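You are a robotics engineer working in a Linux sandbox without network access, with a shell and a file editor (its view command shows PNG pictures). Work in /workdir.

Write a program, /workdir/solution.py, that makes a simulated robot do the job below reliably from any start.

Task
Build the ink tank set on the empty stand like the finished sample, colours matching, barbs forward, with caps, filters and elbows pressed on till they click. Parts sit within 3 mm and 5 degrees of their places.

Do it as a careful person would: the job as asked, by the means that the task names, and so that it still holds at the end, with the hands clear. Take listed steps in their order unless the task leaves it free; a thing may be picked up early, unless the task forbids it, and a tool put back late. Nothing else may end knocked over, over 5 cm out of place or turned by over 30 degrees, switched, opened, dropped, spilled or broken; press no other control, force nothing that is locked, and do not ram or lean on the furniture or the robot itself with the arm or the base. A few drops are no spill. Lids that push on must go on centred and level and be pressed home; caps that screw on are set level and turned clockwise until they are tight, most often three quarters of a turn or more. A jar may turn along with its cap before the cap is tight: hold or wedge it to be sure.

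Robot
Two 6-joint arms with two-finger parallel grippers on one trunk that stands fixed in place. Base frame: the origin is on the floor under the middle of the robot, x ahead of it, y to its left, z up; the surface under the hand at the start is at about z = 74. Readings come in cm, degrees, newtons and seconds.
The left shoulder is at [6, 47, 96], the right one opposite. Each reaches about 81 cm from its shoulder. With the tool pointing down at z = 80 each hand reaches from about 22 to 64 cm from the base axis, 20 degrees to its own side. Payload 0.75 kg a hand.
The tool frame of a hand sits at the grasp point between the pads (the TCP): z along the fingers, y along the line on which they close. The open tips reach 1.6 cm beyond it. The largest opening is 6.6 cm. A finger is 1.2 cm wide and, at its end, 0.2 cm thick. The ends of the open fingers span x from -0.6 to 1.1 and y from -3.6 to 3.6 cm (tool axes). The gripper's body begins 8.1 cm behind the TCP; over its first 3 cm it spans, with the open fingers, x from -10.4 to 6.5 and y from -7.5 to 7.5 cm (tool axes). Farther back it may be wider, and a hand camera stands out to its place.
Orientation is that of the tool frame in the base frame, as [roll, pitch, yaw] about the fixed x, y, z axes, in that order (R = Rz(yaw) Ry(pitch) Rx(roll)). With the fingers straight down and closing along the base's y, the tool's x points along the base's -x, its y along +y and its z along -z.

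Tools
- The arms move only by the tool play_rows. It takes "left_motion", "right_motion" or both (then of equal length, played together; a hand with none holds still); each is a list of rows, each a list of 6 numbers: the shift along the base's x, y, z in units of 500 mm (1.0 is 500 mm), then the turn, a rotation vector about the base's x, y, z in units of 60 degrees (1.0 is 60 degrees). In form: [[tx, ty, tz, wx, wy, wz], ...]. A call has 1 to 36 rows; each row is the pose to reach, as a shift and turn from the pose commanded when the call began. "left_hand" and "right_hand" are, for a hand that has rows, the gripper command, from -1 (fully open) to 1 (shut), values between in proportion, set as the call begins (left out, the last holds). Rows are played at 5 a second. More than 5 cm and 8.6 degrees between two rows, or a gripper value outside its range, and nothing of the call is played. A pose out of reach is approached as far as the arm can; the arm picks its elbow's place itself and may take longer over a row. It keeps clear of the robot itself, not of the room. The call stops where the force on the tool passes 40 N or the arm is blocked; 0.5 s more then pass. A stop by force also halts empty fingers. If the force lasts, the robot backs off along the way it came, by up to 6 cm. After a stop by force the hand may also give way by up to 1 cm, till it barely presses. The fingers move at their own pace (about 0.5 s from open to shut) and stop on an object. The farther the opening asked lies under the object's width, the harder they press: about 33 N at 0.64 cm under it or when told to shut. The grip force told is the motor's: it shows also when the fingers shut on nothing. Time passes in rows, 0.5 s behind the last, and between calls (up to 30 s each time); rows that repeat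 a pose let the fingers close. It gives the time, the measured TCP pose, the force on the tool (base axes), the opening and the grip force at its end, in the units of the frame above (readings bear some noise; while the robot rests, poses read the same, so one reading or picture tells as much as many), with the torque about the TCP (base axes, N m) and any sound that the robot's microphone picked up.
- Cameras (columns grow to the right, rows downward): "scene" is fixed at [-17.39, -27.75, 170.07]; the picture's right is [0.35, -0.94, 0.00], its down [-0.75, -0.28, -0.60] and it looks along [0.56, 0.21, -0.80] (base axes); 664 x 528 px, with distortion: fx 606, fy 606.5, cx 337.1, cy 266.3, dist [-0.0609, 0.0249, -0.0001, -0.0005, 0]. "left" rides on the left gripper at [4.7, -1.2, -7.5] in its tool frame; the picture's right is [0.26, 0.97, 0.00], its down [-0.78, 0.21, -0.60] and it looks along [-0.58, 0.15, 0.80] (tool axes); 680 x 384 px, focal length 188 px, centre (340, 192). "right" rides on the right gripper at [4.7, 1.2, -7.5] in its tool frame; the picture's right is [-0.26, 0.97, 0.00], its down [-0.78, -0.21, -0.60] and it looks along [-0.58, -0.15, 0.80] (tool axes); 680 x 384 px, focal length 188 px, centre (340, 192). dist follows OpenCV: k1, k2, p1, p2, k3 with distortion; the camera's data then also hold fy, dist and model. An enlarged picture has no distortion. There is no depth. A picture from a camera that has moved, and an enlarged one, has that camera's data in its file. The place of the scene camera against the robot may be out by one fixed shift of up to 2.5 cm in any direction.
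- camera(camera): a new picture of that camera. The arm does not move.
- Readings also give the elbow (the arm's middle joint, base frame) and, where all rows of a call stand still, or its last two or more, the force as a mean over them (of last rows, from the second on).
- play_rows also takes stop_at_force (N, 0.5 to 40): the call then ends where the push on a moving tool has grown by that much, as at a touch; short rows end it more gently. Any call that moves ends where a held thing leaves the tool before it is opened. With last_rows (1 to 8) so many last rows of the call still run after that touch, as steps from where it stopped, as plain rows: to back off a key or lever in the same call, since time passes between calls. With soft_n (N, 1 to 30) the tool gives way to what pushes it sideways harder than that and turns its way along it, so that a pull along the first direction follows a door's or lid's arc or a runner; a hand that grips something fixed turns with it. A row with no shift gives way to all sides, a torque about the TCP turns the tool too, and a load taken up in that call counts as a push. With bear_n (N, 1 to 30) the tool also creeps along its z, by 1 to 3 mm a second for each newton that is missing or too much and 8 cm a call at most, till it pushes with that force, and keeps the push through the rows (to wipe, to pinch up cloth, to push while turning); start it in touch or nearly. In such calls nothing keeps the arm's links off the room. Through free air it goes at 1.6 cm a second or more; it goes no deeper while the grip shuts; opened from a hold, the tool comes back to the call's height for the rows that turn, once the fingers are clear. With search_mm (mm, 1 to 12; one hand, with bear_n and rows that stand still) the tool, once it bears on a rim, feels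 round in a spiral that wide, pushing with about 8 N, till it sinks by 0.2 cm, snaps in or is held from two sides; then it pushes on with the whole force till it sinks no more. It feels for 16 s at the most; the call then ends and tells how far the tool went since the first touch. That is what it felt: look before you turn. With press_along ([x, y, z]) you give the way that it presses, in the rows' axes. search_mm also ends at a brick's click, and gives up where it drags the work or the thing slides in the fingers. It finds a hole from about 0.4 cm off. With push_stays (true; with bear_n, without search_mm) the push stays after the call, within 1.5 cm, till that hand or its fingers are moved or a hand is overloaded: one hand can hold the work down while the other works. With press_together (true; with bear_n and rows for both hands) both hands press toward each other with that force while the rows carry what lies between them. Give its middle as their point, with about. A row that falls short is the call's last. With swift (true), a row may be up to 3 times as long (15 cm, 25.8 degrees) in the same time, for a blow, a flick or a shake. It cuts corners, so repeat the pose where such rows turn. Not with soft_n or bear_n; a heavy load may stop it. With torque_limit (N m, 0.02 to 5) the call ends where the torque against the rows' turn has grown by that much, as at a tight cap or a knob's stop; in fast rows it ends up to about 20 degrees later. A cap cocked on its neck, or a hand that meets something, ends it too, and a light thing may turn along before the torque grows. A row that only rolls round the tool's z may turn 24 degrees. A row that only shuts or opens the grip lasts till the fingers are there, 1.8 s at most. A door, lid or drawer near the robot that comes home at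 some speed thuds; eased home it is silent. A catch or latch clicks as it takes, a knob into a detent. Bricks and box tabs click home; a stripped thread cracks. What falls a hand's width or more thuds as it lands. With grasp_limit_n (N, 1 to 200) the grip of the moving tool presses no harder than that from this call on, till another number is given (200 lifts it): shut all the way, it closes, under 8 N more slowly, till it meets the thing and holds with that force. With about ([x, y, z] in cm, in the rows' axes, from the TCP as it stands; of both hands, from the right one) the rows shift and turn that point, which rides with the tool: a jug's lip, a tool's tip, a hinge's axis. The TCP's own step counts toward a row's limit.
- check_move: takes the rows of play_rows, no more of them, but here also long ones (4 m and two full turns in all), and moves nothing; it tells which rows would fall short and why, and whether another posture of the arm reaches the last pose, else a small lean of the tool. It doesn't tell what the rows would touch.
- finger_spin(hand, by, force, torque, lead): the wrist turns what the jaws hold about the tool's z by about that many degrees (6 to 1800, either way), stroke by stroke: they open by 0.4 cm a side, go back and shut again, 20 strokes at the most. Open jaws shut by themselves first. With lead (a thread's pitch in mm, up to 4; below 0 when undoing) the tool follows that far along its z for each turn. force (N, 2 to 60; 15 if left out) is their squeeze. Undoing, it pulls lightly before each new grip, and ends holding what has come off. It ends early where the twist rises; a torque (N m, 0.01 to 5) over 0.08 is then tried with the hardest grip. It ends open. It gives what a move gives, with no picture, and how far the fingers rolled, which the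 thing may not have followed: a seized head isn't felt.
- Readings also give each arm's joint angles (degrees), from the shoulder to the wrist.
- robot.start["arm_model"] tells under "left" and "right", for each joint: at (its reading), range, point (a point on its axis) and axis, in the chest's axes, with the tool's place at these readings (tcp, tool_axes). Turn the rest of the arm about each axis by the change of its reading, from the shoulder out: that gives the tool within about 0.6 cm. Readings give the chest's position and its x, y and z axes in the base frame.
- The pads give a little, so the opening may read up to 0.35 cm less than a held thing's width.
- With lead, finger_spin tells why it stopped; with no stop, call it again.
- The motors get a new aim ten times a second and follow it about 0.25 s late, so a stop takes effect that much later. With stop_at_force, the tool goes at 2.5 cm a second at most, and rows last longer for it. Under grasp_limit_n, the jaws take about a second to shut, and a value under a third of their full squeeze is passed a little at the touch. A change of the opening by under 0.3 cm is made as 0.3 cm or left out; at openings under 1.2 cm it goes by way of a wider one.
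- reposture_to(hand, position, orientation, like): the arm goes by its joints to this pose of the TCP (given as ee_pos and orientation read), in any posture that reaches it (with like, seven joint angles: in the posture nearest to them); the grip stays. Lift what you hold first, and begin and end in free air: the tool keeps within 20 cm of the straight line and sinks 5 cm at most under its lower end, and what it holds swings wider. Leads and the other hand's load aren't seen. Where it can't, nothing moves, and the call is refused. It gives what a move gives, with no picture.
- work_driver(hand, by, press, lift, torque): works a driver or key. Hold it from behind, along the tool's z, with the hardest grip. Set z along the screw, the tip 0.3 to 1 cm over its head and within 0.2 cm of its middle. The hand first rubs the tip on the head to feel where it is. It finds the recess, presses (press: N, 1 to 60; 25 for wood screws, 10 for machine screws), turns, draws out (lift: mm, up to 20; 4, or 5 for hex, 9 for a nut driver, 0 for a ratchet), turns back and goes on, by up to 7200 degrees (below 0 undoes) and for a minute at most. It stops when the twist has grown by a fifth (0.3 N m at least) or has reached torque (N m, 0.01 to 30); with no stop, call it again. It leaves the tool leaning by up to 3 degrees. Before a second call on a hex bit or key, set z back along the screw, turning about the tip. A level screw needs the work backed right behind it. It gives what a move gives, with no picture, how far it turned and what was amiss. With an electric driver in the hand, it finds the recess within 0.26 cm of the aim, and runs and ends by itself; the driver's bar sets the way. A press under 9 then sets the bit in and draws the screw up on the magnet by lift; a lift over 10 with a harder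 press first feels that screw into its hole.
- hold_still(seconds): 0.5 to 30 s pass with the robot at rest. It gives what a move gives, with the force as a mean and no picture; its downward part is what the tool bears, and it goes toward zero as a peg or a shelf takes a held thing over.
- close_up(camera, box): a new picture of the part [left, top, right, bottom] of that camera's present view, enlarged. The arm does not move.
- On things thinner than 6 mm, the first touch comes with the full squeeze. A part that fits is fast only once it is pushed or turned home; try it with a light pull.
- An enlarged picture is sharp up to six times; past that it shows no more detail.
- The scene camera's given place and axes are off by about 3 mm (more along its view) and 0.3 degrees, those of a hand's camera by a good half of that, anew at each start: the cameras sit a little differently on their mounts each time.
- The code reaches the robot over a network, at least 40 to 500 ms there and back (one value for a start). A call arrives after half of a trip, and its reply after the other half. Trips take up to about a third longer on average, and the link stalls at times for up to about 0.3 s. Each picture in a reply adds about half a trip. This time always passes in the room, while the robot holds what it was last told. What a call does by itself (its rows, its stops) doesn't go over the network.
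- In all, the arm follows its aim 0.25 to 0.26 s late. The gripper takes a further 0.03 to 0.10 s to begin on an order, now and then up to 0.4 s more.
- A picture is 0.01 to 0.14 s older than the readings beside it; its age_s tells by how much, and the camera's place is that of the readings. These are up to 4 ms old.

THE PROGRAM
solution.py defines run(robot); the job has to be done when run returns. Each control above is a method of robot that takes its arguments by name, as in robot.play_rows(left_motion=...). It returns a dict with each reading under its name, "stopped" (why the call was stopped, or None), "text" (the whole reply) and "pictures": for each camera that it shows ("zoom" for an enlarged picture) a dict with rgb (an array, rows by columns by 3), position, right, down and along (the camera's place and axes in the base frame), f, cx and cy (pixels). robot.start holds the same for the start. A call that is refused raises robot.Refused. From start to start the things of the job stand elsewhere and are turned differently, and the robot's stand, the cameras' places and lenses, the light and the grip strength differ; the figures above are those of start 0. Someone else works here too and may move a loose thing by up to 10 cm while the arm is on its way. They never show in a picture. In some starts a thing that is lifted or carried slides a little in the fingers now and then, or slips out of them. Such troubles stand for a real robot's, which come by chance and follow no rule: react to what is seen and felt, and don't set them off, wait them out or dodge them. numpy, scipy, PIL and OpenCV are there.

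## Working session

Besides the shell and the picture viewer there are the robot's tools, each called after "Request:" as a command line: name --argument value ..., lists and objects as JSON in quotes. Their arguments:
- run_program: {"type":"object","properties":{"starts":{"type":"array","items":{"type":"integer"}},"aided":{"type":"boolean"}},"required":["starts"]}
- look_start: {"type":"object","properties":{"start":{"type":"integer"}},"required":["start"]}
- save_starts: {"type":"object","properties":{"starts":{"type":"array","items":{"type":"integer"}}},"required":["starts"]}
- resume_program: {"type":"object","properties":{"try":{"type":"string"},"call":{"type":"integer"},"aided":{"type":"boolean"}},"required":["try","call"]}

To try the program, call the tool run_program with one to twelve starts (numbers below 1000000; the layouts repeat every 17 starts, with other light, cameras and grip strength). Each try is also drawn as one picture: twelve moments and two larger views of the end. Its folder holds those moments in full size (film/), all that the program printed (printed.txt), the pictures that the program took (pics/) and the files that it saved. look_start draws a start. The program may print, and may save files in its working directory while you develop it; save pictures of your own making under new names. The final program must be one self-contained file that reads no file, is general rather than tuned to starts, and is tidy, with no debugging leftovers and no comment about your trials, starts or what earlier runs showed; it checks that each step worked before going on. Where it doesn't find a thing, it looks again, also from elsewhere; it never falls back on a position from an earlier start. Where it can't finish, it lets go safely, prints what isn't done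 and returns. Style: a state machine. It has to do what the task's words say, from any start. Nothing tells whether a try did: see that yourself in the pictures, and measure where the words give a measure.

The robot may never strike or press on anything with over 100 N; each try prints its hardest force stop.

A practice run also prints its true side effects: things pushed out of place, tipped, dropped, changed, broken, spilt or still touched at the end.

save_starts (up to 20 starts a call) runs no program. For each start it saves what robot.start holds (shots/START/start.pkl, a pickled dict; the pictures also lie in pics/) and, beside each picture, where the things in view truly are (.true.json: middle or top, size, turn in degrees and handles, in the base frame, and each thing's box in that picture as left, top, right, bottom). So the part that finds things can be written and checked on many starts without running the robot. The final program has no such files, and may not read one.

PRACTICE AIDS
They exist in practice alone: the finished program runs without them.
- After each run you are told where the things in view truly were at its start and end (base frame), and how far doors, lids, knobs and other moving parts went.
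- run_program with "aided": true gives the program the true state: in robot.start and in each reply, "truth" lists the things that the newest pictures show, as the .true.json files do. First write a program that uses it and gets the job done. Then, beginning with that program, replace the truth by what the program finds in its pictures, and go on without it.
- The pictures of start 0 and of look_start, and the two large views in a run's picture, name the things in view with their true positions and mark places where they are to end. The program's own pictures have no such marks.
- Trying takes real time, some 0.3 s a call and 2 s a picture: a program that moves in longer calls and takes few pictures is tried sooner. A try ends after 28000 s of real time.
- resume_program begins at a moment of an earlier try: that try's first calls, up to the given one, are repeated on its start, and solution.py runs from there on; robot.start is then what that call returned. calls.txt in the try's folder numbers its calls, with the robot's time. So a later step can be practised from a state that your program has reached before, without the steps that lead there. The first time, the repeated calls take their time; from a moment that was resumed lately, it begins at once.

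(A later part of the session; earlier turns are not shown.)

```bash
cd /workdir && cat src/e_view.py src/f_arm.py src/g_cal.py
```

```text
# ----------------------------------------------------------------------------
# Pictures, and fitting a shape's edges to them. Poses are in the camera frame.
# ----------------------------------------------------------------------------

BINS = 8


class View:
    """A picture with its lens. axes turns the picture's own frame into the camera's."""

    def __init__(self, rgb, f, centre, axes=np.eye(3)):
        self.rgb = np.asarray(rgb, np.float32)
        self.f, self.centre, self.axes = f, np.array(centre, float), axes
        self.size = np.array(self.rgb.shape[1::-1])
        self._maps = None

    def pixels(self, points):
        local = points @ self.axes
        return local[..., :2] / np.maximum(local[..., 2:], 1e-3) * self.f + self.centre

    def rays(self, pixels):
        flat = (np.asarray(pixels, float) - self.centre) / self.f
        return unit(np.concatenate([flat, np.ones_like(flat[..., :1])], -1)) @ self.axes.T

    def contains(self, pixels, border=2):
        return ((pixels > border) & (pixels < self.size - 1 - border)).all(-1)

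    def colours(self, pixels):
        grid = np.asarray(pixels, np.float32).reshape(len(pixels), -1, 2)
        values = cv2.remap(self.rgb, grid, None, cv2.INTER_LINEAR, borderMode=cv2.BORDER_REPLICATE)
        return values.reshape(*np.shape(pixels)[:-1], 3)

    def aimed(self, point, per_cm, half):
        """A square picture that looks straight at point and shows half cm around it."""
        f, size = per_cm * norm(point), int(2 * half * per_cm) | 1
        along = unit(point)
        right = unit(np.cross(EY, along))
        out = View(np.zeros((size, size, 3)), f, (size // 2, size // 2), np.c_[right, np.cross(along, right), along])
        source = self.pixels(out.rays(np.stack(np.meshgrid(np.arange(size), np.arange(size)), -1)))
        shrink = self.f / f / max(along @ self.axes[:, 2], 0.3)
        smooth = cv2.GaussianBlur(self.rgb, (0, 0), 0.42 * shrink) if shrink > 1.3 else self.rgb
        out.rgb = View(smooth, self.f, self.centre).colours(source)
        return out

    def edge_maps(self):
        """For each of BINS directions, how clearly (0 to 1) an edge runs that way near each pixel."""
        if self._maps is None:
            smooth = cv2.GaussianBlur(self.rgb, (0, 0), 0.7)
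            gx, gy = cv2.Sobel(smooth, -1, 1, 0) / 8, cv2.Sobel(smooth, -1, 0, 1) / 8
            xx, yy, xy = (gx * gx).mean(2), (gy * gy).mean(2), (gx * gy).mean(2)
            strength = np.sqrt(xx + yy)
            crest = strength - cv2.morphologyEx(strength, cv2.MORPH_OPEN, np.ones((7, 7)))
            clear = crest ** 2 / (crest ** 2 + (1.0 + 0.012 * smooth.mean(2)) ** 2)
            clear *= np.minimum(strength / (cv2.dilate(strength, None) + 1e-6) + 0.15, 1) ** 3
            angle = 0.5 * np.arctan2(2 * xy, xx - yy)
            maps = [clear * np.cos(angle - np.float32(k * np.pi / BINS)) ** 8 for k in range(BINS)]
            self._maps = [cv2.GaussianBlur(cv2.dilate(m, None), (0, 0), 0.7) for m in maps]
        return self._maps


def edges_in_sight(shape, T, screens=()):
    """Edge points and directions of a shape at T that no screen (shape, pose, margin) hides."""
    points, directions, shows = shape.outline(inv(T)[:3, 3])
    points, directions = apply(T, points[shows]), directions[shows] @ T[:3, :3].T
    keep = unscreened(points, screens) & (points[:, 2] > 0.5)
    return points[keep], directions[keep]


def unscreened(points, screens):
    keep = np.ones(len(points), bool)
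    for shape, T, margin in screens:
        middle, back = apply(T, shape.middle), inv(T)
        near = keep & (norm(np.cross(unit(points), middle), axis=1) < shape.radius + 2 * margin)
        if near.any():
            keep[near] = ~shape.hides(apply(back, points[near]), back[:3, 3], margin)
    return keep


def across(view, points, directions):
    """Pixels of edge points, unit normals of the edges there, and pixels per cm along them."""
    pixels = view.pixels(points)
    run = (view.pixels(points + 0.01 * directions) - pixels) / 0.01
    return pixels, unit(run[:, ::-1] * (1, -1)), norm(run, axis=1)


def slide(view, shape, T, reach, screens=()):
    """Slide the shape's outline up to reach pixels over an aimed view: best score and pose."""
    points, directions = edges_in_sight(shape, T, screens)
    stride = 1 + len(points) // 260
    pixels, normals, _ = across(view, points[::stride], directions[::stride])
    keep = view.contains(pixels, reach + 1)
    if keep.sum() < 20:
        return 0.0, T
    maps = view.edge_maps()
    bins = np.round(np.arctan2(normals[:, 1], normals[:, 0]) / np.pi * BINS).astype(int) % BINS
    total = np.zeros((2 * reach + 1, 2 * reach + 1), np.float32)
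    for (u, v), k in zip(np.round(pixels[keep]).astype(int), bins[keep]):
        total += maps[k][v - reach:v + reach + 1, u - reach:u + reach + 1]
    _, best, _, place = cv2.minMaxLoc(total)
    swing = np.cross(view.rays(view.centre), view.rays(view.centre + place - reach))
    return best / len(pixels), nudged(pose(), np.r_[0, 0, 0, swing]) @ T


def edge_candidates(view, pixels, normals, reach, most=4):
    """Along each normal: offsets in pixels of the strongest edges, and their clearness (0 to 1)."""
    steps = np.arange(-reach - 3, reach + 4)
    line = pixels[:, None] + steps[:, None] * normals[:, None]
    side = (normals[:, ::-1] * (1, -1))[:, None]
    profile = sum(view.colours(line + k * side) for k in (-2, -1, 0, 1, 2)) / 5
    slope = (2 * (profile[:, 3:-1] - profile[:, 1:-3]) + 0.5 * (profile[:, 4:] - profile[:, :-4])) / 6
    strength = np.sqrt((slope ** 2).mean(2))
    before, here, after = strength[:, :-2], strength[:, 1:-1], strength[:, 2:]
    peak = (here > before) & (here >= after) & view.contains(line[:, 3:-3])
    offset = steps[3:-3] + 0.5 * (after - before) / np.maximum(2 * here - before - after, 1e-6) * peak
    crest = (strength - cv2.morphologyEx(strength, cv2.MORPH_OPEN, np.ones((1, 9))))[:, 1:-1] * peak
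    clear = crest ** 2 / (crest ** 2 + (0.8 + 0.01 * profile[:, 3:-3].mean(2)) ** 2)
    best = np.argsort(-crest, axis=1)[:, :most]
    return tuple(np.take_along_axis(a, best, 1) for a in (offset, clear, crest))


def pixel_rates(view, points, normals, origin):
    """How far each edge point moves along its normal for a step of the shape's pose."""
    local = points @ view.axes
    lean = (normals * local[:, :2]).sum(1) / local[:, 2]
    rate = (np.c_[normals, -lean] * view.f / local[:, 2:]) @ view.axes.T
    return np.c_[rate, np.cross(points - origin, rate)]


class Fit:
    """Pose T of a shape whose edges best match the views, given a prior pose and covariance.

    score is the share of the edge points in sight that found an edge, count their number,
    and information what the pictures alone tell about a step of T.
    """

    def __init__(self, views, shape, start, prior, covariance, screens=(), slack=0.15):
        self.T, self.score, self.count, self.information = start, 0.0, 0, np.zeros((6, 6))
        self.surprise, firmness = 0.0, inv(covariance)
        for share in (1.0, 0.5, 0.2, 0.0):
            points, directions = edges_in_sight(shape, self.T, screens)
            found = [self._match(view, points, directions, share * slack) for view in views]
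            found = [f for f in found if f]
            if not found:
                self.score = 0.0
                return
            rates, offsets, clear, crest, spread = (np.concatenate(a) for a in zip(*found))
            appeal = clear * np.sqrt(crest / (crest.max(1, keepdims=True) + 1e-6))
            pull, step = step_between(self.T, prior), np.zeros(6)
            for narrowing in (1.0, 1.0, 0.8, 0.65, 0.5, 0.5):
                sigma = np.maximum(spread * narrowing, 0.7)[:, None]
                miss = offsets - (rates @ step)[:, None]
                vote = appeal * np.exp(-0.5 * (miss / sigma) ** 2)
                vote *= 0.15 / sigma ** 2 / (vote.sum(1, keepdims=True) + 0.25)
                self.information = rates.T @ (rates * vote.sum(1, keepdims=True))
                weight = firmness * (0.7 / sigma.mean())
                step = np.linalg.solve(self.information + weight, rates.T @ (vote * offsets).sum(1) + weight @ pull)
            self.T = nudged(self.T, step)
            self.count = len(rates)
            self.score = (np.sqrt(clear) * np.exp(-0.5 * (miss / 1.3) ** 2)).max(1).mean()
        away = step_between(prior, self.T)
        self.surprise = np.sqrt(away @ firmness @ away)

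    def _match(self, view, points, directions, slack):
        pixels, normals, run = across(view, points, directions)
        per_cm = view.f / (points @ view.axes[:, 2])
        keep = view.contains(pixels, 4) & (run > 0.25 * per_cm)
        if keep.sum() < 12:
            return None
        spread = np.maximum(slack * per_cm[keep], 1.2)
        reach = int(min(2.2 * np.median(spread), 40)) + 3
        return (pixel_rates(view, points[keep], normals[keep], self.T[:3, 3]),
                *edge_candidates(view, pixels[keep], normals[keep], reach), spread)


def match(view, shape, guesses, covariance, screens, reach, tries=3, focus=None):
    """The best fit that lies within about reach cm, across the line of sight, of one of the guesses.

    focus is a point of the shape and a radius, where the view shows only that much of it.
    """
    middle, radius = focus or (shape.middle, shape.radius)
    per_cm = np.clip(40 / radius, 7 if reach > 1 else 14, 20)
    aimed = view.aimed(apply(guesses[0], middle), per_cm, 1.25 * radius + reach + 0.3)
    slid = [(*slide(aimed, shape, T, int(reach * per_cm), screens), T) for T in guesses]
    slid.sort(key=lambda entry: -entry[0])
    fits = [Fit([view], shape, start, T, covariance, screens, 1.6 / per_cm) for _, start, T in slid[:tries]]
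    return max(fits, key=lambda fit: fit.score)


# ----------------------------------------------------------------------------
# An arm with its gripper and its camera.
# ----------------------------------------------------------------------------

ROW_UNIT = np.repeat([50, 60 * DEG], 3)
JOINT_SIGNS = {"left": (-1, 1, 1, -1, 1, -1), "right": (1, 1, 1, 1, 1, 1)}
WIDEST = 6.6
STIFFNESS = np.array([1.3, 5.8, 5.8, 0.95, 2.0, 0.3])  # N m for each degree of lead
RESTING = np.array([0.0, -20, 110, 0, 90, 0])
TUCK = np.array([0, -1.0, 1, 0, 0, 0])    # draws the hand toward the shoulder
SIGHT = unit(np.array([-0.2, 0, 1]))      # where, in tool axes, the camera sees past the fingers


def camera_pose(picture):
    axes = np.stack([picture[name] for name in ("right", "down", "along")], 1)
    return pose(Rotation.from_matrix(axes).as_matrix(), picture["position"])


def friction(q):
    """By how many degrees each joint trails its command."""
    return np.array([0.12, 0.2, 0.45, 0.25, 0.25, 0.05]) + abs(loads(q)) * (0, 0.072, 0, 0, 0, 0)


def rates(q):
    """The tool's step for one degree of each joint, one column for each."""
    return step_between(chain(q), chain(q + 0.01 * np.eye(6))).T / 0.01


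def spans(path, cm, degrees):
    """The length of each piece of a joint path, in units of that shift or that turn of the tool."""
    poses = chain(path)
    steps = step_between(poses[:-1], poses[1:])
    return np.maximum(norm(steps[:, :3], axis=1) / cm, norm(steps[:, 3:], axis=1) / (degrees * DEG)) + 1e-9


class Interrupted(Exception):
    """A move did not come to its end."""


class Arm:
    def __init__(self, robot, side):
        start = robot.start
        self.robot, self.side = robot, side
        self.base = shift(*np.add(start["chest position"], start["arm_model"][side]["point"][1]))
        self.errors, self.clicked = NO_ERRORS, False
        self.take_readings(start)
        self.aim = self.q
        picture = start["pictures"][side]
        self.lens = self.view_of(picture)
        self.mount = self.told_mount = inv(self.tool()) @ camera_pose(picture)

    def take_readings(self, reply):
        def reading(name):
            return reply[f"{self.side}_{name}"]

        self.q = np.delete(reading("joint angles"), 2) * JOINT_SIGNS[self.side]
        self.refine(pose(Rotation.from_euler("xyz", reading("orientation"), True).as_matrix(), reading("ee_pos")))
        self.gap, self.force = reading("finger_gap"), np.array(reading("wrist_force"))
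        self.clicked |= "snap" in reply["text"]
        self.stopped = reply["stopped"]

    def refine(self, told):
        """Sharpen the joint readings by the tool's told pose, which has more digits."""
        weights = np.repeat([10, 1 / DEG], 3)
        J = rates(self.q) * weights[:, None]
        miss = step_between(self.base @ chain(self.q), told) * weights
        self.q = self.q + np.linalg.solve(J.T @ J + np.eye(6), J.T @ miss)

    def tool(self, q=None):
        return self.base @ chain(self.q if q is None else q, self.errors)

    def camera(self, q=None):
        return self.tool(q) @ self.mount

    def joints(self, tool):
        return joints_for(inv(self.base) @ tool, self.errors)

    def raised(self, tool, heights):
        """Joints for the tool lifted by each height, and drawn in where that is out of reach."""
        wrist = apply(inv(self.base) @ tool, -HAND_LENGTH * EZ)
        reach = np.maximum(norm(wrist) - 0.05 * heights, 59.0)
        excess = np.maximum(norm(wrist[:2]) - np.sqrt(reach ** 2 - (wrist[2] + heights) ** 2), 0)
        return self.joints(shift(*np.outer(-unit(wrist[:2]), excess), heights) @ tool)

    def play(self, aims, **options):
        """Command the joints through the aims, five a second."""
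        aims = np.vstack([self.aim, aims])
        if not np.isfinite(aims).all():
            raise Interrupted("a pose is out of reach")
        pieces = np.ceil(spans(aims, 4.6, 8.0)).astype(int)
        aims = np.vstack([np.linspace(a, b, n + 1)[1:] for a, b, n in zip(aims, aims[1:], pieces)])
        for chunk in np.array_split(aims, (len(aims) + 35) // 36):
            rows = step_between(chain(self.aim), chain(chunk)) / ROW_UNIT
            self.take_readings(self.robot.play_rows(**{self.side + "_motion": rows.tolist()}, **options))
            self.aim = self.q if self.stopped else chunk[-1]
            if self.stopped:
                raise Interrupted(self.stopped)

    def follow(self, path, speed=1.0, **options):
        """Go along a joint path, easing in and out and leading each joint by its friction."""
        path = np.vstack([self.q, path])
        if not np.isfinite(path).all():
            raise Interrupted("a pose is out of reach")
        length = np.r_[0, np.cumsum(spans(path, 3.5 * speed, 7.0 * speed))]
        pace = np.cumsum(np.r_[0.4, np.ones(int(length[-1])), 0.5, 0.2, 0.06])
        way = np.stack([np.interp(pace / pace[-1] * length[-1], length, joint) for joint in path.T], 1)
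        lead, aims = self.aim - self.q, []
        for before, q in zip(np.vstack([self.q, way]), way):
            lead = np.clip(lead + 6 * (q - before), -friction(q), friction(q))
            aims.append(q + lead)
        self.play(aims, **options)
        self.aim = self.aim + (self.q - path[-1]) * np.clip(length[-1] * speed, 0.5, 1)

    def line(self, goal, speed=0.5, **options):
        """Move the tool straight to the pose goal."""
        tool = self.tool()
        path = self.joints(nudged(tool, np.linspace(0, 1, 9)[1:, None] * step_between(tool, goal)))
        self.follow(path, speed, **options)

    def rise(self, height, speed=0.5):
        self.follow(self.raised(self.tool(), np.linspace(0, height, 9)[1:]), speed)

    def swing_axes(self, point):
        """At a point of the tool: outward from the shoulder, sideways, and the way that the shoulder lifts it."""
        outward = unit(apply(self.tool(), point) - self.base[:3, 3])
        sideways = unit(np.cross(EZ, outward))
        return np.array([outward, sideways, np.cross(outward, sideways)])

    def swing(self, point, cm):
        """The change of the joints that lowers a point of the tool with the shoulder alone."""
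        return np.eye(6)[1] * cm / norm((apply(self.tool(), point) - self.base[:3, 3])[:2]) / DEG

    def creep(self, point, way):
        """Shift a point of the tool a little. The shoulder rests; the others shake off their friction."""
        J = step_between(self.tool() @ shift(*point), self.tool(self.q + 0.01 * np.eye(6)) @ shift(*point)).T / 0.01
        change = np.linalg.pinv(J * (1, 0, 1, 1, 1, 1))[:, :3] @ way
        shake = np.r_[np.linspace(3.0, 1.5, 6) * np.sin(2.2 * np.arange(1, 7)), 0]
        self.play(self.aim + change + np.outer(shake, friction(self.q) * (1, 0, 1, 1, -1, 0)))

    def settle(self, point, target):
        """Bring a point of the tool onto the arc on which the shoulder lowers it to target."""
        up = self.swing_axes(point)[2]
        log = []  #D
        for attempt in range(7):
            miss = target - apply(self.tool(), point)
            miss -= up * miss[2] / up[2]
            log.append(round(norm(miss) * 10, 1))  #D
            if attempt and norm(miss) < 0.05 + 0.008 * attempt:
                break
            self.creep(point, 0.6 * miss)
        say("  settle", *log)  #D

    def sink(self, point, cm, rows, restart=True):
        """Lower a point of the tool with the shoulder."""
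        lead = np.eye(6)[1] * (friction(self.q) - self.aim + self.q) * restart
        self.play(self.aim + np.vstack([0.6 * lead, lead + np.outer(np.linspace(0, 1, rows + 1), self.swing(point, cm))]))

    def feel(self, point, cm, force):
        """Feel round for a hole under a point of the tool that is in touch."""
        before = self.q
        with contextlib.suppress(Interrupted):
            self.play([self.aim], bear_n=force, search_mm=10 * cm, press_along=(-self.swing_axes(point)[2]).tolist())
            self.aim = self.aim + self.q - before

    def push(self, point, force):
        """Lead the joints so that a point of the tool, which is in touch, pushes with that force."""
        levers = (apply(self.tool(self.q + 0.01 * np.eye(6)), point) - apply(self.tool(), point)) / DEG
        torques = levers @ force
        aim = self.q + torques / STIFFNESS + 0.7 * np.clip(torques, -1, 1) * friction(self.q)
        self.play(np.linspace(self.aim, aim, 5)[[1, 2, 3, 4, 4, 4]])

    def opening(self, gap):
        """The option of a move that sets the fingers to that gap."""
        return {self.side + "_hand": float(np.clip(1 - 2 * gap / WIDEST, -1, 1))}

    def set_gap(self, gap):
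        self.play([self.aim], **self.opening(gap))

    def view_of(self, picture):
        view = View(picture["rgb"], picture["f"], (picture["cx"] - 0.5, picture["cy"] - 0.5))
        view.q, view.gap = self.q, self.gap
        return view

    def picture(self, points):
        """A picture from the hand's camera, enlarged so that it just holds the points."""
        size = self.lens.size
        pixels = np.clip(self.lens.pixels(apply(inv(self.camera()), points)), 0, size)
        low, high = pixels.min(0), pixels.max(0)
        half = size / 2 * np.clip(((high - low) / size).max(), 1 / 6, 1)
        middle = np.clip((low + high) / 2, half, size - half)
        box = np.round(np.r_[middle - half, middle + half]).astype(int).tolist()
        return self.view_of(self.robot.close_up(camera=self.side, box=box)["pictures"]["zoom"])


# ----------------------------------------------------------------------------
# Calibration: every sight of the stand tells how the arms differ from their
# readings, and where the stand is.
# ----------------------------------------------------------------------------

class Calibration:
    SIZE = 2 * len(ERROR_SCALE)

    def __init__(self, arms):
        self.arms, self.sights = arms, []
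        self.x = np.zeros(self.SIZE)  # both arms' errors, then x, y, yaw of each place the stand has had

    def stand(self):
        return standing(*self.x[-3:-1], TABLE, self.x[-1])

    def new_place(self, T):
        self.x = np.r_[self.x, T[:2, 3], yaw_of(T)]

    def add(self, arm, view, fit):
        covariance = inv(fit.information + inv(doubt(1, 3))) + carried(doubt(0.04, 0.1), pose(), fit.T[:3, 3])
        self.sights.append((self.arms.index(arm), (len(self.x) - self.SIZE) // 3 - 1, view.q, arm.base,
                            arm.mount, fit.T, np.linalg.cholesky(inv(covariance)).T))
        firmness = np.diag(np.where(np.arange(len(self.x)) < self.SIZE, 1.0, 0.0))
        for tolerance in (100, 30, 6, 6):
            misses = self._misses(self.x + 1e-4 * np.eye(len(self.x) + 1, len(self.x), -1))
            weight = 1 / np.hypot(1, norm(misses[0], axis=1, keepdims=True) / tolerance)
            J = ((misses[1:] - misses[0]) * weight).reshape(len(self.x), -1) / 1e-4
            self.x = self.x - np.linalg.solve(J @ J.T + firmness + 1e-4 * np.eye(len(self.x)),
                                              J @ (misses[0] * weight).ravel() + firmness @ self.x)
        for arm, errors in zip(self.arms, np.split(self.x[:self.SIZE], 2)):
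            arm.errors = errors

    def _misses(self, xs):
        side, place, q, base, mount, seen, root = (np.array(a) for a in zip(*self.sights))
        errors = xs[:, :self.SIZE].reshape(len(xs), 2, -1)[:, side]
        x, y, yaw = np.moveaxis(xs[:, self.SIZE:].reshape(len(xs), -1, 3)[:, place], -1, 0)
        expected = inv(base @ chain(q, errors) @ mount) @ standing(x, y, TABLE, yaw)
        return (root @ step_between(expected, seen)[..., None])[..., 0]
```

```bash
cd /workdir && cat src/h_bench.py src/i_sight.py src/j_find.py
```

```text
# ----------------------------------------------------------------------------
# The bench: what is where, what is in the way, and how the hands get about.
# ----------------------------------------------------------------------------

DETOURS = ((0, 0), (3.2, 0), (5.5, 0), (12.5, 0), (12.5, 12), (17, 0), (17, 12), (20, 25))  # height, tuck


class Part:
    """A part. T is its pose on the table, in the tool of its holder, or (in a slot) on the stand."""

    def __init__(self, kind, colour, T, score=1.0):
        self.kind, self.colour, self.shape, self.T, self.score = kind, colour, kind.shape, T, score
        self.holder = self.slot = None


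class Bench:
    def __init__(self, robot):
        self.arms = [Arm(robot, side) for side in ("left", "right")]
        self.parts = []
        self.stand = self.room = None  # the stand's pose now, and at the beginning
        self.others = []  # shape and pose of what else is in the way

    def pose_of(self, part):
        if part.holder:
            return part.holder.tool() @ part.T
        return part.T if part.slot is None else self.stand @ part.T

    def filled(self):
        return tuple(part.slot for part in self.parts if part.slot)

    def load_of(self, arm):
        return next((part for part in self.parts if part.holder is arm), None)

    def things(self, but=None):
        """Shape and pose of everything that a hand must keep off."""
        things = [(p.shape, self.pose_of(p)) for p in self.parts if p is not but and not p.holder] + self.others
        return things if self.stand is None else things + [(STAND, self.stand)]

    def floor(self, spot):
        """The height of the table, or of the peg board, at a spot."""
        boards = [apply(inv(T), spot)[:2] for shape, T in self.things() if shape is BOARD.shape]
        return TABLE + BOARD_TOP * any((abs(place) < BOARD.shape.high[:2]).all() for place in boards)

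    def cloud(self, but=None):
        return np.vstack([np.zeros((0, 3))] + [apply(T, shape.surface) for shape, T in self.things(but)])

    def route(self, arm, goal):
        """A joint path to the tool pose goal that goes up, across and down, as low as is safe."""
        cloud, load, start = self.cloud(), self.load_of(arm), arm.tool()
        ends = np.array([FINGERTIP]) if load is None else apply(load.T, load.shape.vertices)

        def room(T):
            gaps = list(clearances(T, arm.gap, cloud))
            if load:
                gaps.append(load.shape.nearest(apply(inv(T @ load.T), cloud)))
            return min(*gaps, apply(T, ends)[:, 2].min() - TABLE)

        def column(T, height):
            return arm.raised(T, np.linspace(0, max(TABLE + height - apply(T, ends)[:, 2].min(), 0), 9))

        near = spans(np.array([arm.q, arm.joints(goal)]), 6, 30)[0] < 1
        routes = []
        for height, tuck in DETOURS[0 if near else 1 if load else 3:]:
            up, down = column(start, height), column(goal, height)[::-1]
            across = np.linspace(up[-1], down[0], 21) + np.outer(np.sin(np.linspace(0, np.pi, 21)), TUCK) * tuck
            gaps = [room(T) for T in arm.tool(across)]
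            routes.append((min(gaps), np.vstack([up, across, down])))
            if min(gaps) > np.clip(min(gaps[0], gaps[-1]) - 0.2, 0.8, 2.2):
                return routes[-1][1]
        return max(routes, key=lambda route: route[0])[1]

    def park(self, but=None):
        for arm in self.arms:
            if arm is not but and abs(arm.q - RESTING).max() > 8:
                arm.follow(self.route(arm, arm.tool(RESTING)))

    def go(self, arm, goal, gap=None):
        """Take the tool to the pose goal, with the other arm out of its way."""
        self.park(but=arm)
        arm.follow(self.route(arm, goal), **({} if gap is None else arm.opening(gap)))

    def viewpoints(self, arm, target, distances, leans):
        """Free tool poses from which the hand's camera looks at target, the easiest first."""
        yaw, lean, distance = grid(np.arange(-120, 121, 20), leans, distances)
        tools = gripping(target, yaw, lean) @ pose(position=FINGERTIP - arm.mount[:3, 3] - np.outer(distance, SIGHT))
        cost, cloud = strain(arm.joints(tools)), self.cloud()
        return [tools[k] for k in np.argsort(cost) if cost[k] < 1 and min(clearances(tools[k], WIDEST, cloud)) > 2]

    def screens(self, arm, view, but=()):
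        """What may hide a thing in a view: shapes, their poses in the camera's frame, margins."""
        back = inv(arm.camera(view.q))
        screens = [(fingers(view.gap), inv(arm.mount), 0.12)]
        for part in self.parts:
            if part not in but and part.holder in (None, arm) and part.kind is not BOARD:
                T = inv(arm.mount) @ part.T if part.holder else back @ self.pose_of(part)
                screens.append((part.shape, T, 0.1))
        return screens


def clearances(tool, gap, cloud, floor=TABLE):
    """How far the fingers, and the rest of the hand, keep off the cloud and the table."""
    near = apply(inv(tool), cloud[norm(cloud - apply(tool, -8 * EZ), axis=1) < 17])
    near[:, 1] = abs(near[:, 1])
    return (min(FINGER.nearest(near - gap / 2 * EY), apply(tool, FINGER.vertices)[:, 2].min() - floor),
            min(HAND.nearest(near), apply(tool, HAND.vertices)[:, 2].min() - floor))


# ----------------------------------------------------------------------------
# Looking at things whose place is roughly known.
# ----------------------------------------------------------------------------

def find_mount(arm):
    """Find how the camera sits on the hand, from the fingers' outline at two openings."""
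    T = inv(arm.told_mount)
    covariance = carried(doubt(0.2, 0.2), pose(), T[:3, 3])
    for gap in (1.5, 5.0):
        arm.set_gap(gap)
        view = arm.picture(apply(arm.tool(), corners((-1, -gap / 2 - 1.2, -1.5), (1.5, gap / 2 + 1.2, 2))))
        fit = match(view, fingers(arm.gap), [T], covariance, (), 0.5)
        if fit.score < 0.55:
            return False
        T, covariance = fit.T, inv(inv(covariance) + 0.3 * fit.information)
    arm.mount = inv(T)
    return True


def variants(T, turns, depths=(0,)):
    """A pose in the camera's frame, turned about its z and moved by shares of its distance."""
    return [pose(position=depth * T[:3, 3]) @ T @ turn("z", angle) for angle in turns for depth in depths]


def search_stand(bench, arm, view, middle):
    """The best fit of the stand within some 12 cm of middle."""
    back, screens, fits = inv(arm.camera(view.q)), bench.screens(arm, view), []
    for x, y in zip(*grid((-8, 0, 8), (-8, 0, 8))):
        T = back @ shift(middle[0] + x, middle[1] + y, TABLE)
        guesses = variants(T, np.arange(-20, 21, 4), (-0.05, 0, 0.05))
        fits.append(match(view, STAND, guesses, doubt(4, 6), screens, 5.5, 2))
    return max(fits, key=lambda fit: fit.score * min(fit.count, 600))


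def stand_fit(bench, arm, reach):
    """A view of the stand, which is within reach cm of its known place, and its fit."""
    view = arm.picture(apply(bench.stand, STAND.box(reach)))
    T = inv(arm.camera(view.q)) @ bench.stand
    guesses = variants(T, np.array([-1.2, 0, 1.2]) * reach, np.array([-0.012, 0, 0.012]) * reach)
    covariance = carried(doubt(0.4 * reach, 1.2 * reach), pose(), T[:3, 3])
    return view, match(view, STAND, guesses, covariance, bench.screens(arm, view), reach)


def levelled(T):
    return standing(*T[:2, 3], TABLE, yaw_of(T))


def see(bench, arm, view, shape, T, covariance, reach, but, turns=(0,), focus=None):
    """The pose of a shape that is expected at T, as this view shows it, or None if it is not there.

    covariance is in the axes of the room, about the shape's middle or the focus.
    """
    camera = arm.camera(view.q)
    expected = inv(camera) @ T
    middle = apply(T, focus[0] if focus else shape.middle)
    way = 0.6 * min(reach, 1) * unit(middle - camera[:3, 3])
    guesses = [inv(camera) @ shift(*middle + k * way) @ turn("z", angle) @ shift(*-middle) @ T
               for angle in turns for k in (0, -1, 1)]
    fit = match(view, shape, guesses, carried(covariance, inv(camera) @ shift(*middle), expected[:3, 3]),
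                bench.screens(arm, view, but), reach, 2, focus)
    show(view, shape, fit, bench.screens(arm, view, but), step_between(T @ shift(*apply(inv(T), middle)), camera @ fit.T @ shift(*apply(inv(T), middle))))  #D
    return camera @ fit.T if fit.score > 0.5 and fit.count > 25 else None


def see_loose(bench, arm, part, reach):
    """Look at a part on the table and correct its pose. False if it is not there."""
    view = arm.picture(apply(part.T, part.shape.box(reach)))
    spin = 0 if part.kind.is_round and tilt_of(part.T) % 180 < 10 else 6 * reach
    T = see(bench, arm, view, part.shape, part.T, doubt(0.4 * reach, (0.7, 0.7, spin + 0.1)), reach, [part],
            np.unique([0, -spin, spin]))
    if T is not None:
        part.T = T
    return T is not None


def see_held(bench, part):
    """Look at a part in the hand and correct its pose. False if it is not there."""
    arm = part.holder
    view = arm.picture(apply(bench.pose_of(part), part.shape.box(0.5)))
    expected, screens = inv(arm.mount) @ part.T, bench.screens(arm, view, [part])
    grip = inv(arm.mount) @ shift(*FINGERTIP - 2 * BITE * EZ)
    fit = match(view, part.shape, variants(expected, [0], (0, -0.025, 0.025)),
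                carried(doubt(0.2, (1.5, 4, 1.5)), grip, expected[:3, 3]), screens, 0.5, 2)
    if fit.score < 0.72:  # it may have slid or swung between the pads
        guesses = [guess for T in grip @ turn("y", np.arange(-42, 43, 6)) @ inv(grip) @ expected
                   for guess in variants(T, [0], (-0.04, 0, 0.04, 0.08))]
        wider = match(view, part.shape, [expected] + guesses, carried(doubt(0.5, 6), grip, expected[:3, 3]), screens, 1, 6)
        fit = wider if wider.score > fit.score + 0.05 else fit
    show(view, part.shape, fit, screens, step_between(part.T @ shift(*part.shape.middle), arm.mount @ fit.T @ shift(*part.shape.middle)), "held")  #D
    if fit.score < 0.55 or fit.count < 25:
        return False
    part.T = part.kind.spun_like(arm.mount @ fit.T, part.T)
    return True


def see_seat(bench, arm, slot):
    """The pose of a slot as the hand's camera sees it from close by, or None."""
    placed = [part for part in bench.parts if part.slot]
    mouth = slot.T @ shift(z=slot.kind.entry)
    radius = 4.5 if slot.kind.clicks else 8.0
    view = arm.picture(apply(bench.stand @ mouth, corners((-3, -radius, -2), (3, radius, 2))))
    stand = see(bench, arm, view, set_shape(bench.filled()), bench.stand, doubt(0.3, (0.8, 0.8, 2)), 0.9, placed,
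                focus=(mouth[:3, 3], radius))
    if stand is None:
        return None
    bench.stand, seat = levelled(stand), stand @ slot.T
    if slot.kind.post and slot not in bench.filled():
        view = arm.picture(apply(seat, slot.kind.post.box()))
        post = see(bench, arm, view, slot.kind.post, seat, doubt((0.08, 0.08, 0.02), 0.1), 0.15, placed)
        seat = seat if post is None else post
    return seat


# ----------------------------------------------------------------------------
# Finding parts whose place is not known.
# ----------------------------------------------------------------------------

BENCH_LOW, BENCH_HIGH = np.array([-25.7, -54.0]), np.array([8.0, 54.0])  # from the stand
HUES = {"red": 351, "yellow": 45, "blue": 214}


def colour_of(view, shape, T):
    """The name of the colour that the view shows for a shape at T in the camera's frame."""
    light = np.percentile(view.aimed(apply(T, shape.middle), 3, 9).rgb.max(2), 80)
    rgb = np.median(view.colours(view.pixels(apply(T, shape.inside))), axis=0)
    hue, saturation, value = cv2.cvtColor(rgb[None, None], cv2.COLOR_RGB2HSV)[0, 0]
    if saturation > 0.36 and saturation * value > 0.14 * light:
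        return min(HUES, key=lambda name: abs(wrap(hue - HUES[name])))
    return "black" if value < 0.46 * light else "white"


def open_spots(bench, arm, view, spots, border):
    """Which of the spots lie on the bench and in plain sight, at least border cm inside the view."""
    back = inv(arm.camera(view.q))
    points, place = apply(back, spots), apply(inv(bench.room), spots)[:, :2]
    screens = bench.screens(arm, view) + [(shape, back @ T, 0.4) for shape, T in bench.things() if shape is not BOARD.shape]
    return (((place > BENCH_LOW) & (place < BENCH_HIGH)).all(1) & (points[:, 2] > 1) & unscreened(points, screens)
            & view.contains(view.pixels(points), border * view.f / points[:, 2:]))


def busy_spots(bench, arm, view):
    """Spots over the table round which edges run every way."""
    smooth = np.log(cv2.GaussianBlur(view.rgb, (0, 0), 1.0) + 20)
    gx, gy = cv2.Sobel(smooth, -1, 1, 0) / 8, cv2.Sobel(smooth, -1, 0, 1) / 8
    xx, yy, xy = (gx * gx).mean(2), (gy * gy).mean(2), (gx * gy).mean(2)
    camera = arm.camera(view.q)
    per_cm = view.f / (camera[2, 3] - TABLE)
    xx, yy, xy = [cv2.GaussianBlur(a / (xx + yy + 0.02 ** 2), (0, 0), 0.8 * per_cm) for a in (xx, yy, xy)]
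    busy = (xx + yy) / 2 - np.hypot((xx - yy) / 2, xy)
    rows, columns = np.nonzero((busy == cv2.dilate(busy, np.ones((9, 9)))) & (busy > np.median(busy) + 0.03))
    order = np.argsort(-busy[rows, columns])
    rays = view.rays(np.c_[columns, rows][order]) @ camera[:3, :3].T
    spots = camera[:3, 3] + rays * (TABLE + 1 - camera[2, 3]) / np.minimum(rays[:, 2:], -0.01)
    return spots[open_spots(bench, arm, view, spots, 1.0)]


def best_fit(bench, arm, view, shape, lies, spot, reach):
    """Score and pose of the best fit of a shape that lies in one of those ways, within reach cm of spot."""
    camera = arm.camera(view.q)
    middles = apply(lies, shape.middle)
    sight = spot - camera[:3, 3]
    middle = spot + sight * (bench.floor(spot) + middles[0, 2] - spot[2]) / sight[2]
    guesses = inv(camera) @ pose(position=middle - middles) @ lies
    covariance = carried(doubt((9, 9, 0.3), (0.7, 0.7, 20)), pose(camera[:3, :3].T), np.zeros(3))
    fit = match(view, shape, guesses, covariance, bench.screens(arm, view), reach)
    whole = len(edges_in_sight(shape, fit.T)[0])
    return fit.score * min(1, 1.6 * fit.count / (whole + 1)), camera @ fit.T


def identify(bench, arm, view, kinds, spot, reach):
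    """The part of one of the kinds that best explains what the view shows near spot."""
    parts = []
    for kind in kinds:
        for lies in kind.lies:
            score, T = best_fit(bench, arm, view, kind.shape, lies, spot, reach)
            colour = "grey" if "grey" in kind.colours else colour_of(view, kind.swatch, inv(arm.camera(view.q)) @ T)
            likely = (1 if tilt_of(T) < 45 else 0.93) * (1 if colour in kind.colours else 0.6)
            parts.append(Part(kind, colour, T, score * likely))
    identify.all = sorted(parts, key=lambda part: -part.score)  #D
    return max(parts, key=lambda part: part.score)


def recognise(bench, arm, kinds, box):
    """Take a close look at what is in the box. If it is a part of those kinds, note it and return it."""
    view = arm.picture(box)
    part = identify(bench, arm, view, kinds, box.mean(0), 2)
    told(bench, arm, view, part)  #D
    if part.score < 0.62:
        return None
    bench.parts.append(part)
    return part


def scan(bench, y, slant):
    """Look over a strip of the bench, slant degrees off the vertical, and note the parts that are new."""
    arm, middle = bench.arms[int(y < 3)], apply(bench.room, (-9.5, y, 0))
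    tools = np.array(bench.viewpoints(arm, middle, (26, 30, 34), (-20, -10, 0, 10, 20)))
    cameras = tools @ arm.mount
    sight = middle - cameras[:, :3, 3]
    cost = (strain(arm.joints(tools)) + abs(arm.joints(tools) - arm.q).max(1) / 250 - norm(sight, axis=1) / 20
            + 3 * cameras[:, 1, 0] ** 2 + ((np.arccos(-unit(sight)[:, 2]) / DEG - slant) / 15) ** 2)
    bench.go(arm, tools[np.argmin(cost)], WIDEST)
    view = arm.picture(middle + corners((-17.5, -8.5, 0), (17.5, 8.5, 0)))
    spots, tried = busy_spots(bench, arm, view), []
    keep(view, "scan", arm, spots)  #D

    def fresh(spot, apart):
        return open_spots(bench, arm, view, spot[None], 1)[0] and all(norm(spot - old) > apart for old in tried)

    for spot in spots:
        kinds = [kind for kind, count in LARGE.items() if sum(part.kind is kind for part in bench.parts) < count]
        if kinds and fresh(spot, 4):
            tried.append(spot)
            rough = identify(bench, arm, view, kinds, spot, 6)
            if rough.score > 0.4:
                recognise(bench, arm, [rough.kind], apply(rough.T, rough.shape.box(1.5)))
    tried.clear()
    for spot in spots:
        if fresh(spot, 1.5):
            tried.append(spot)
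            recognise(bench, arm, SMALL, spot + corners((-3, -3, -1), (3, 3, 1)))
```

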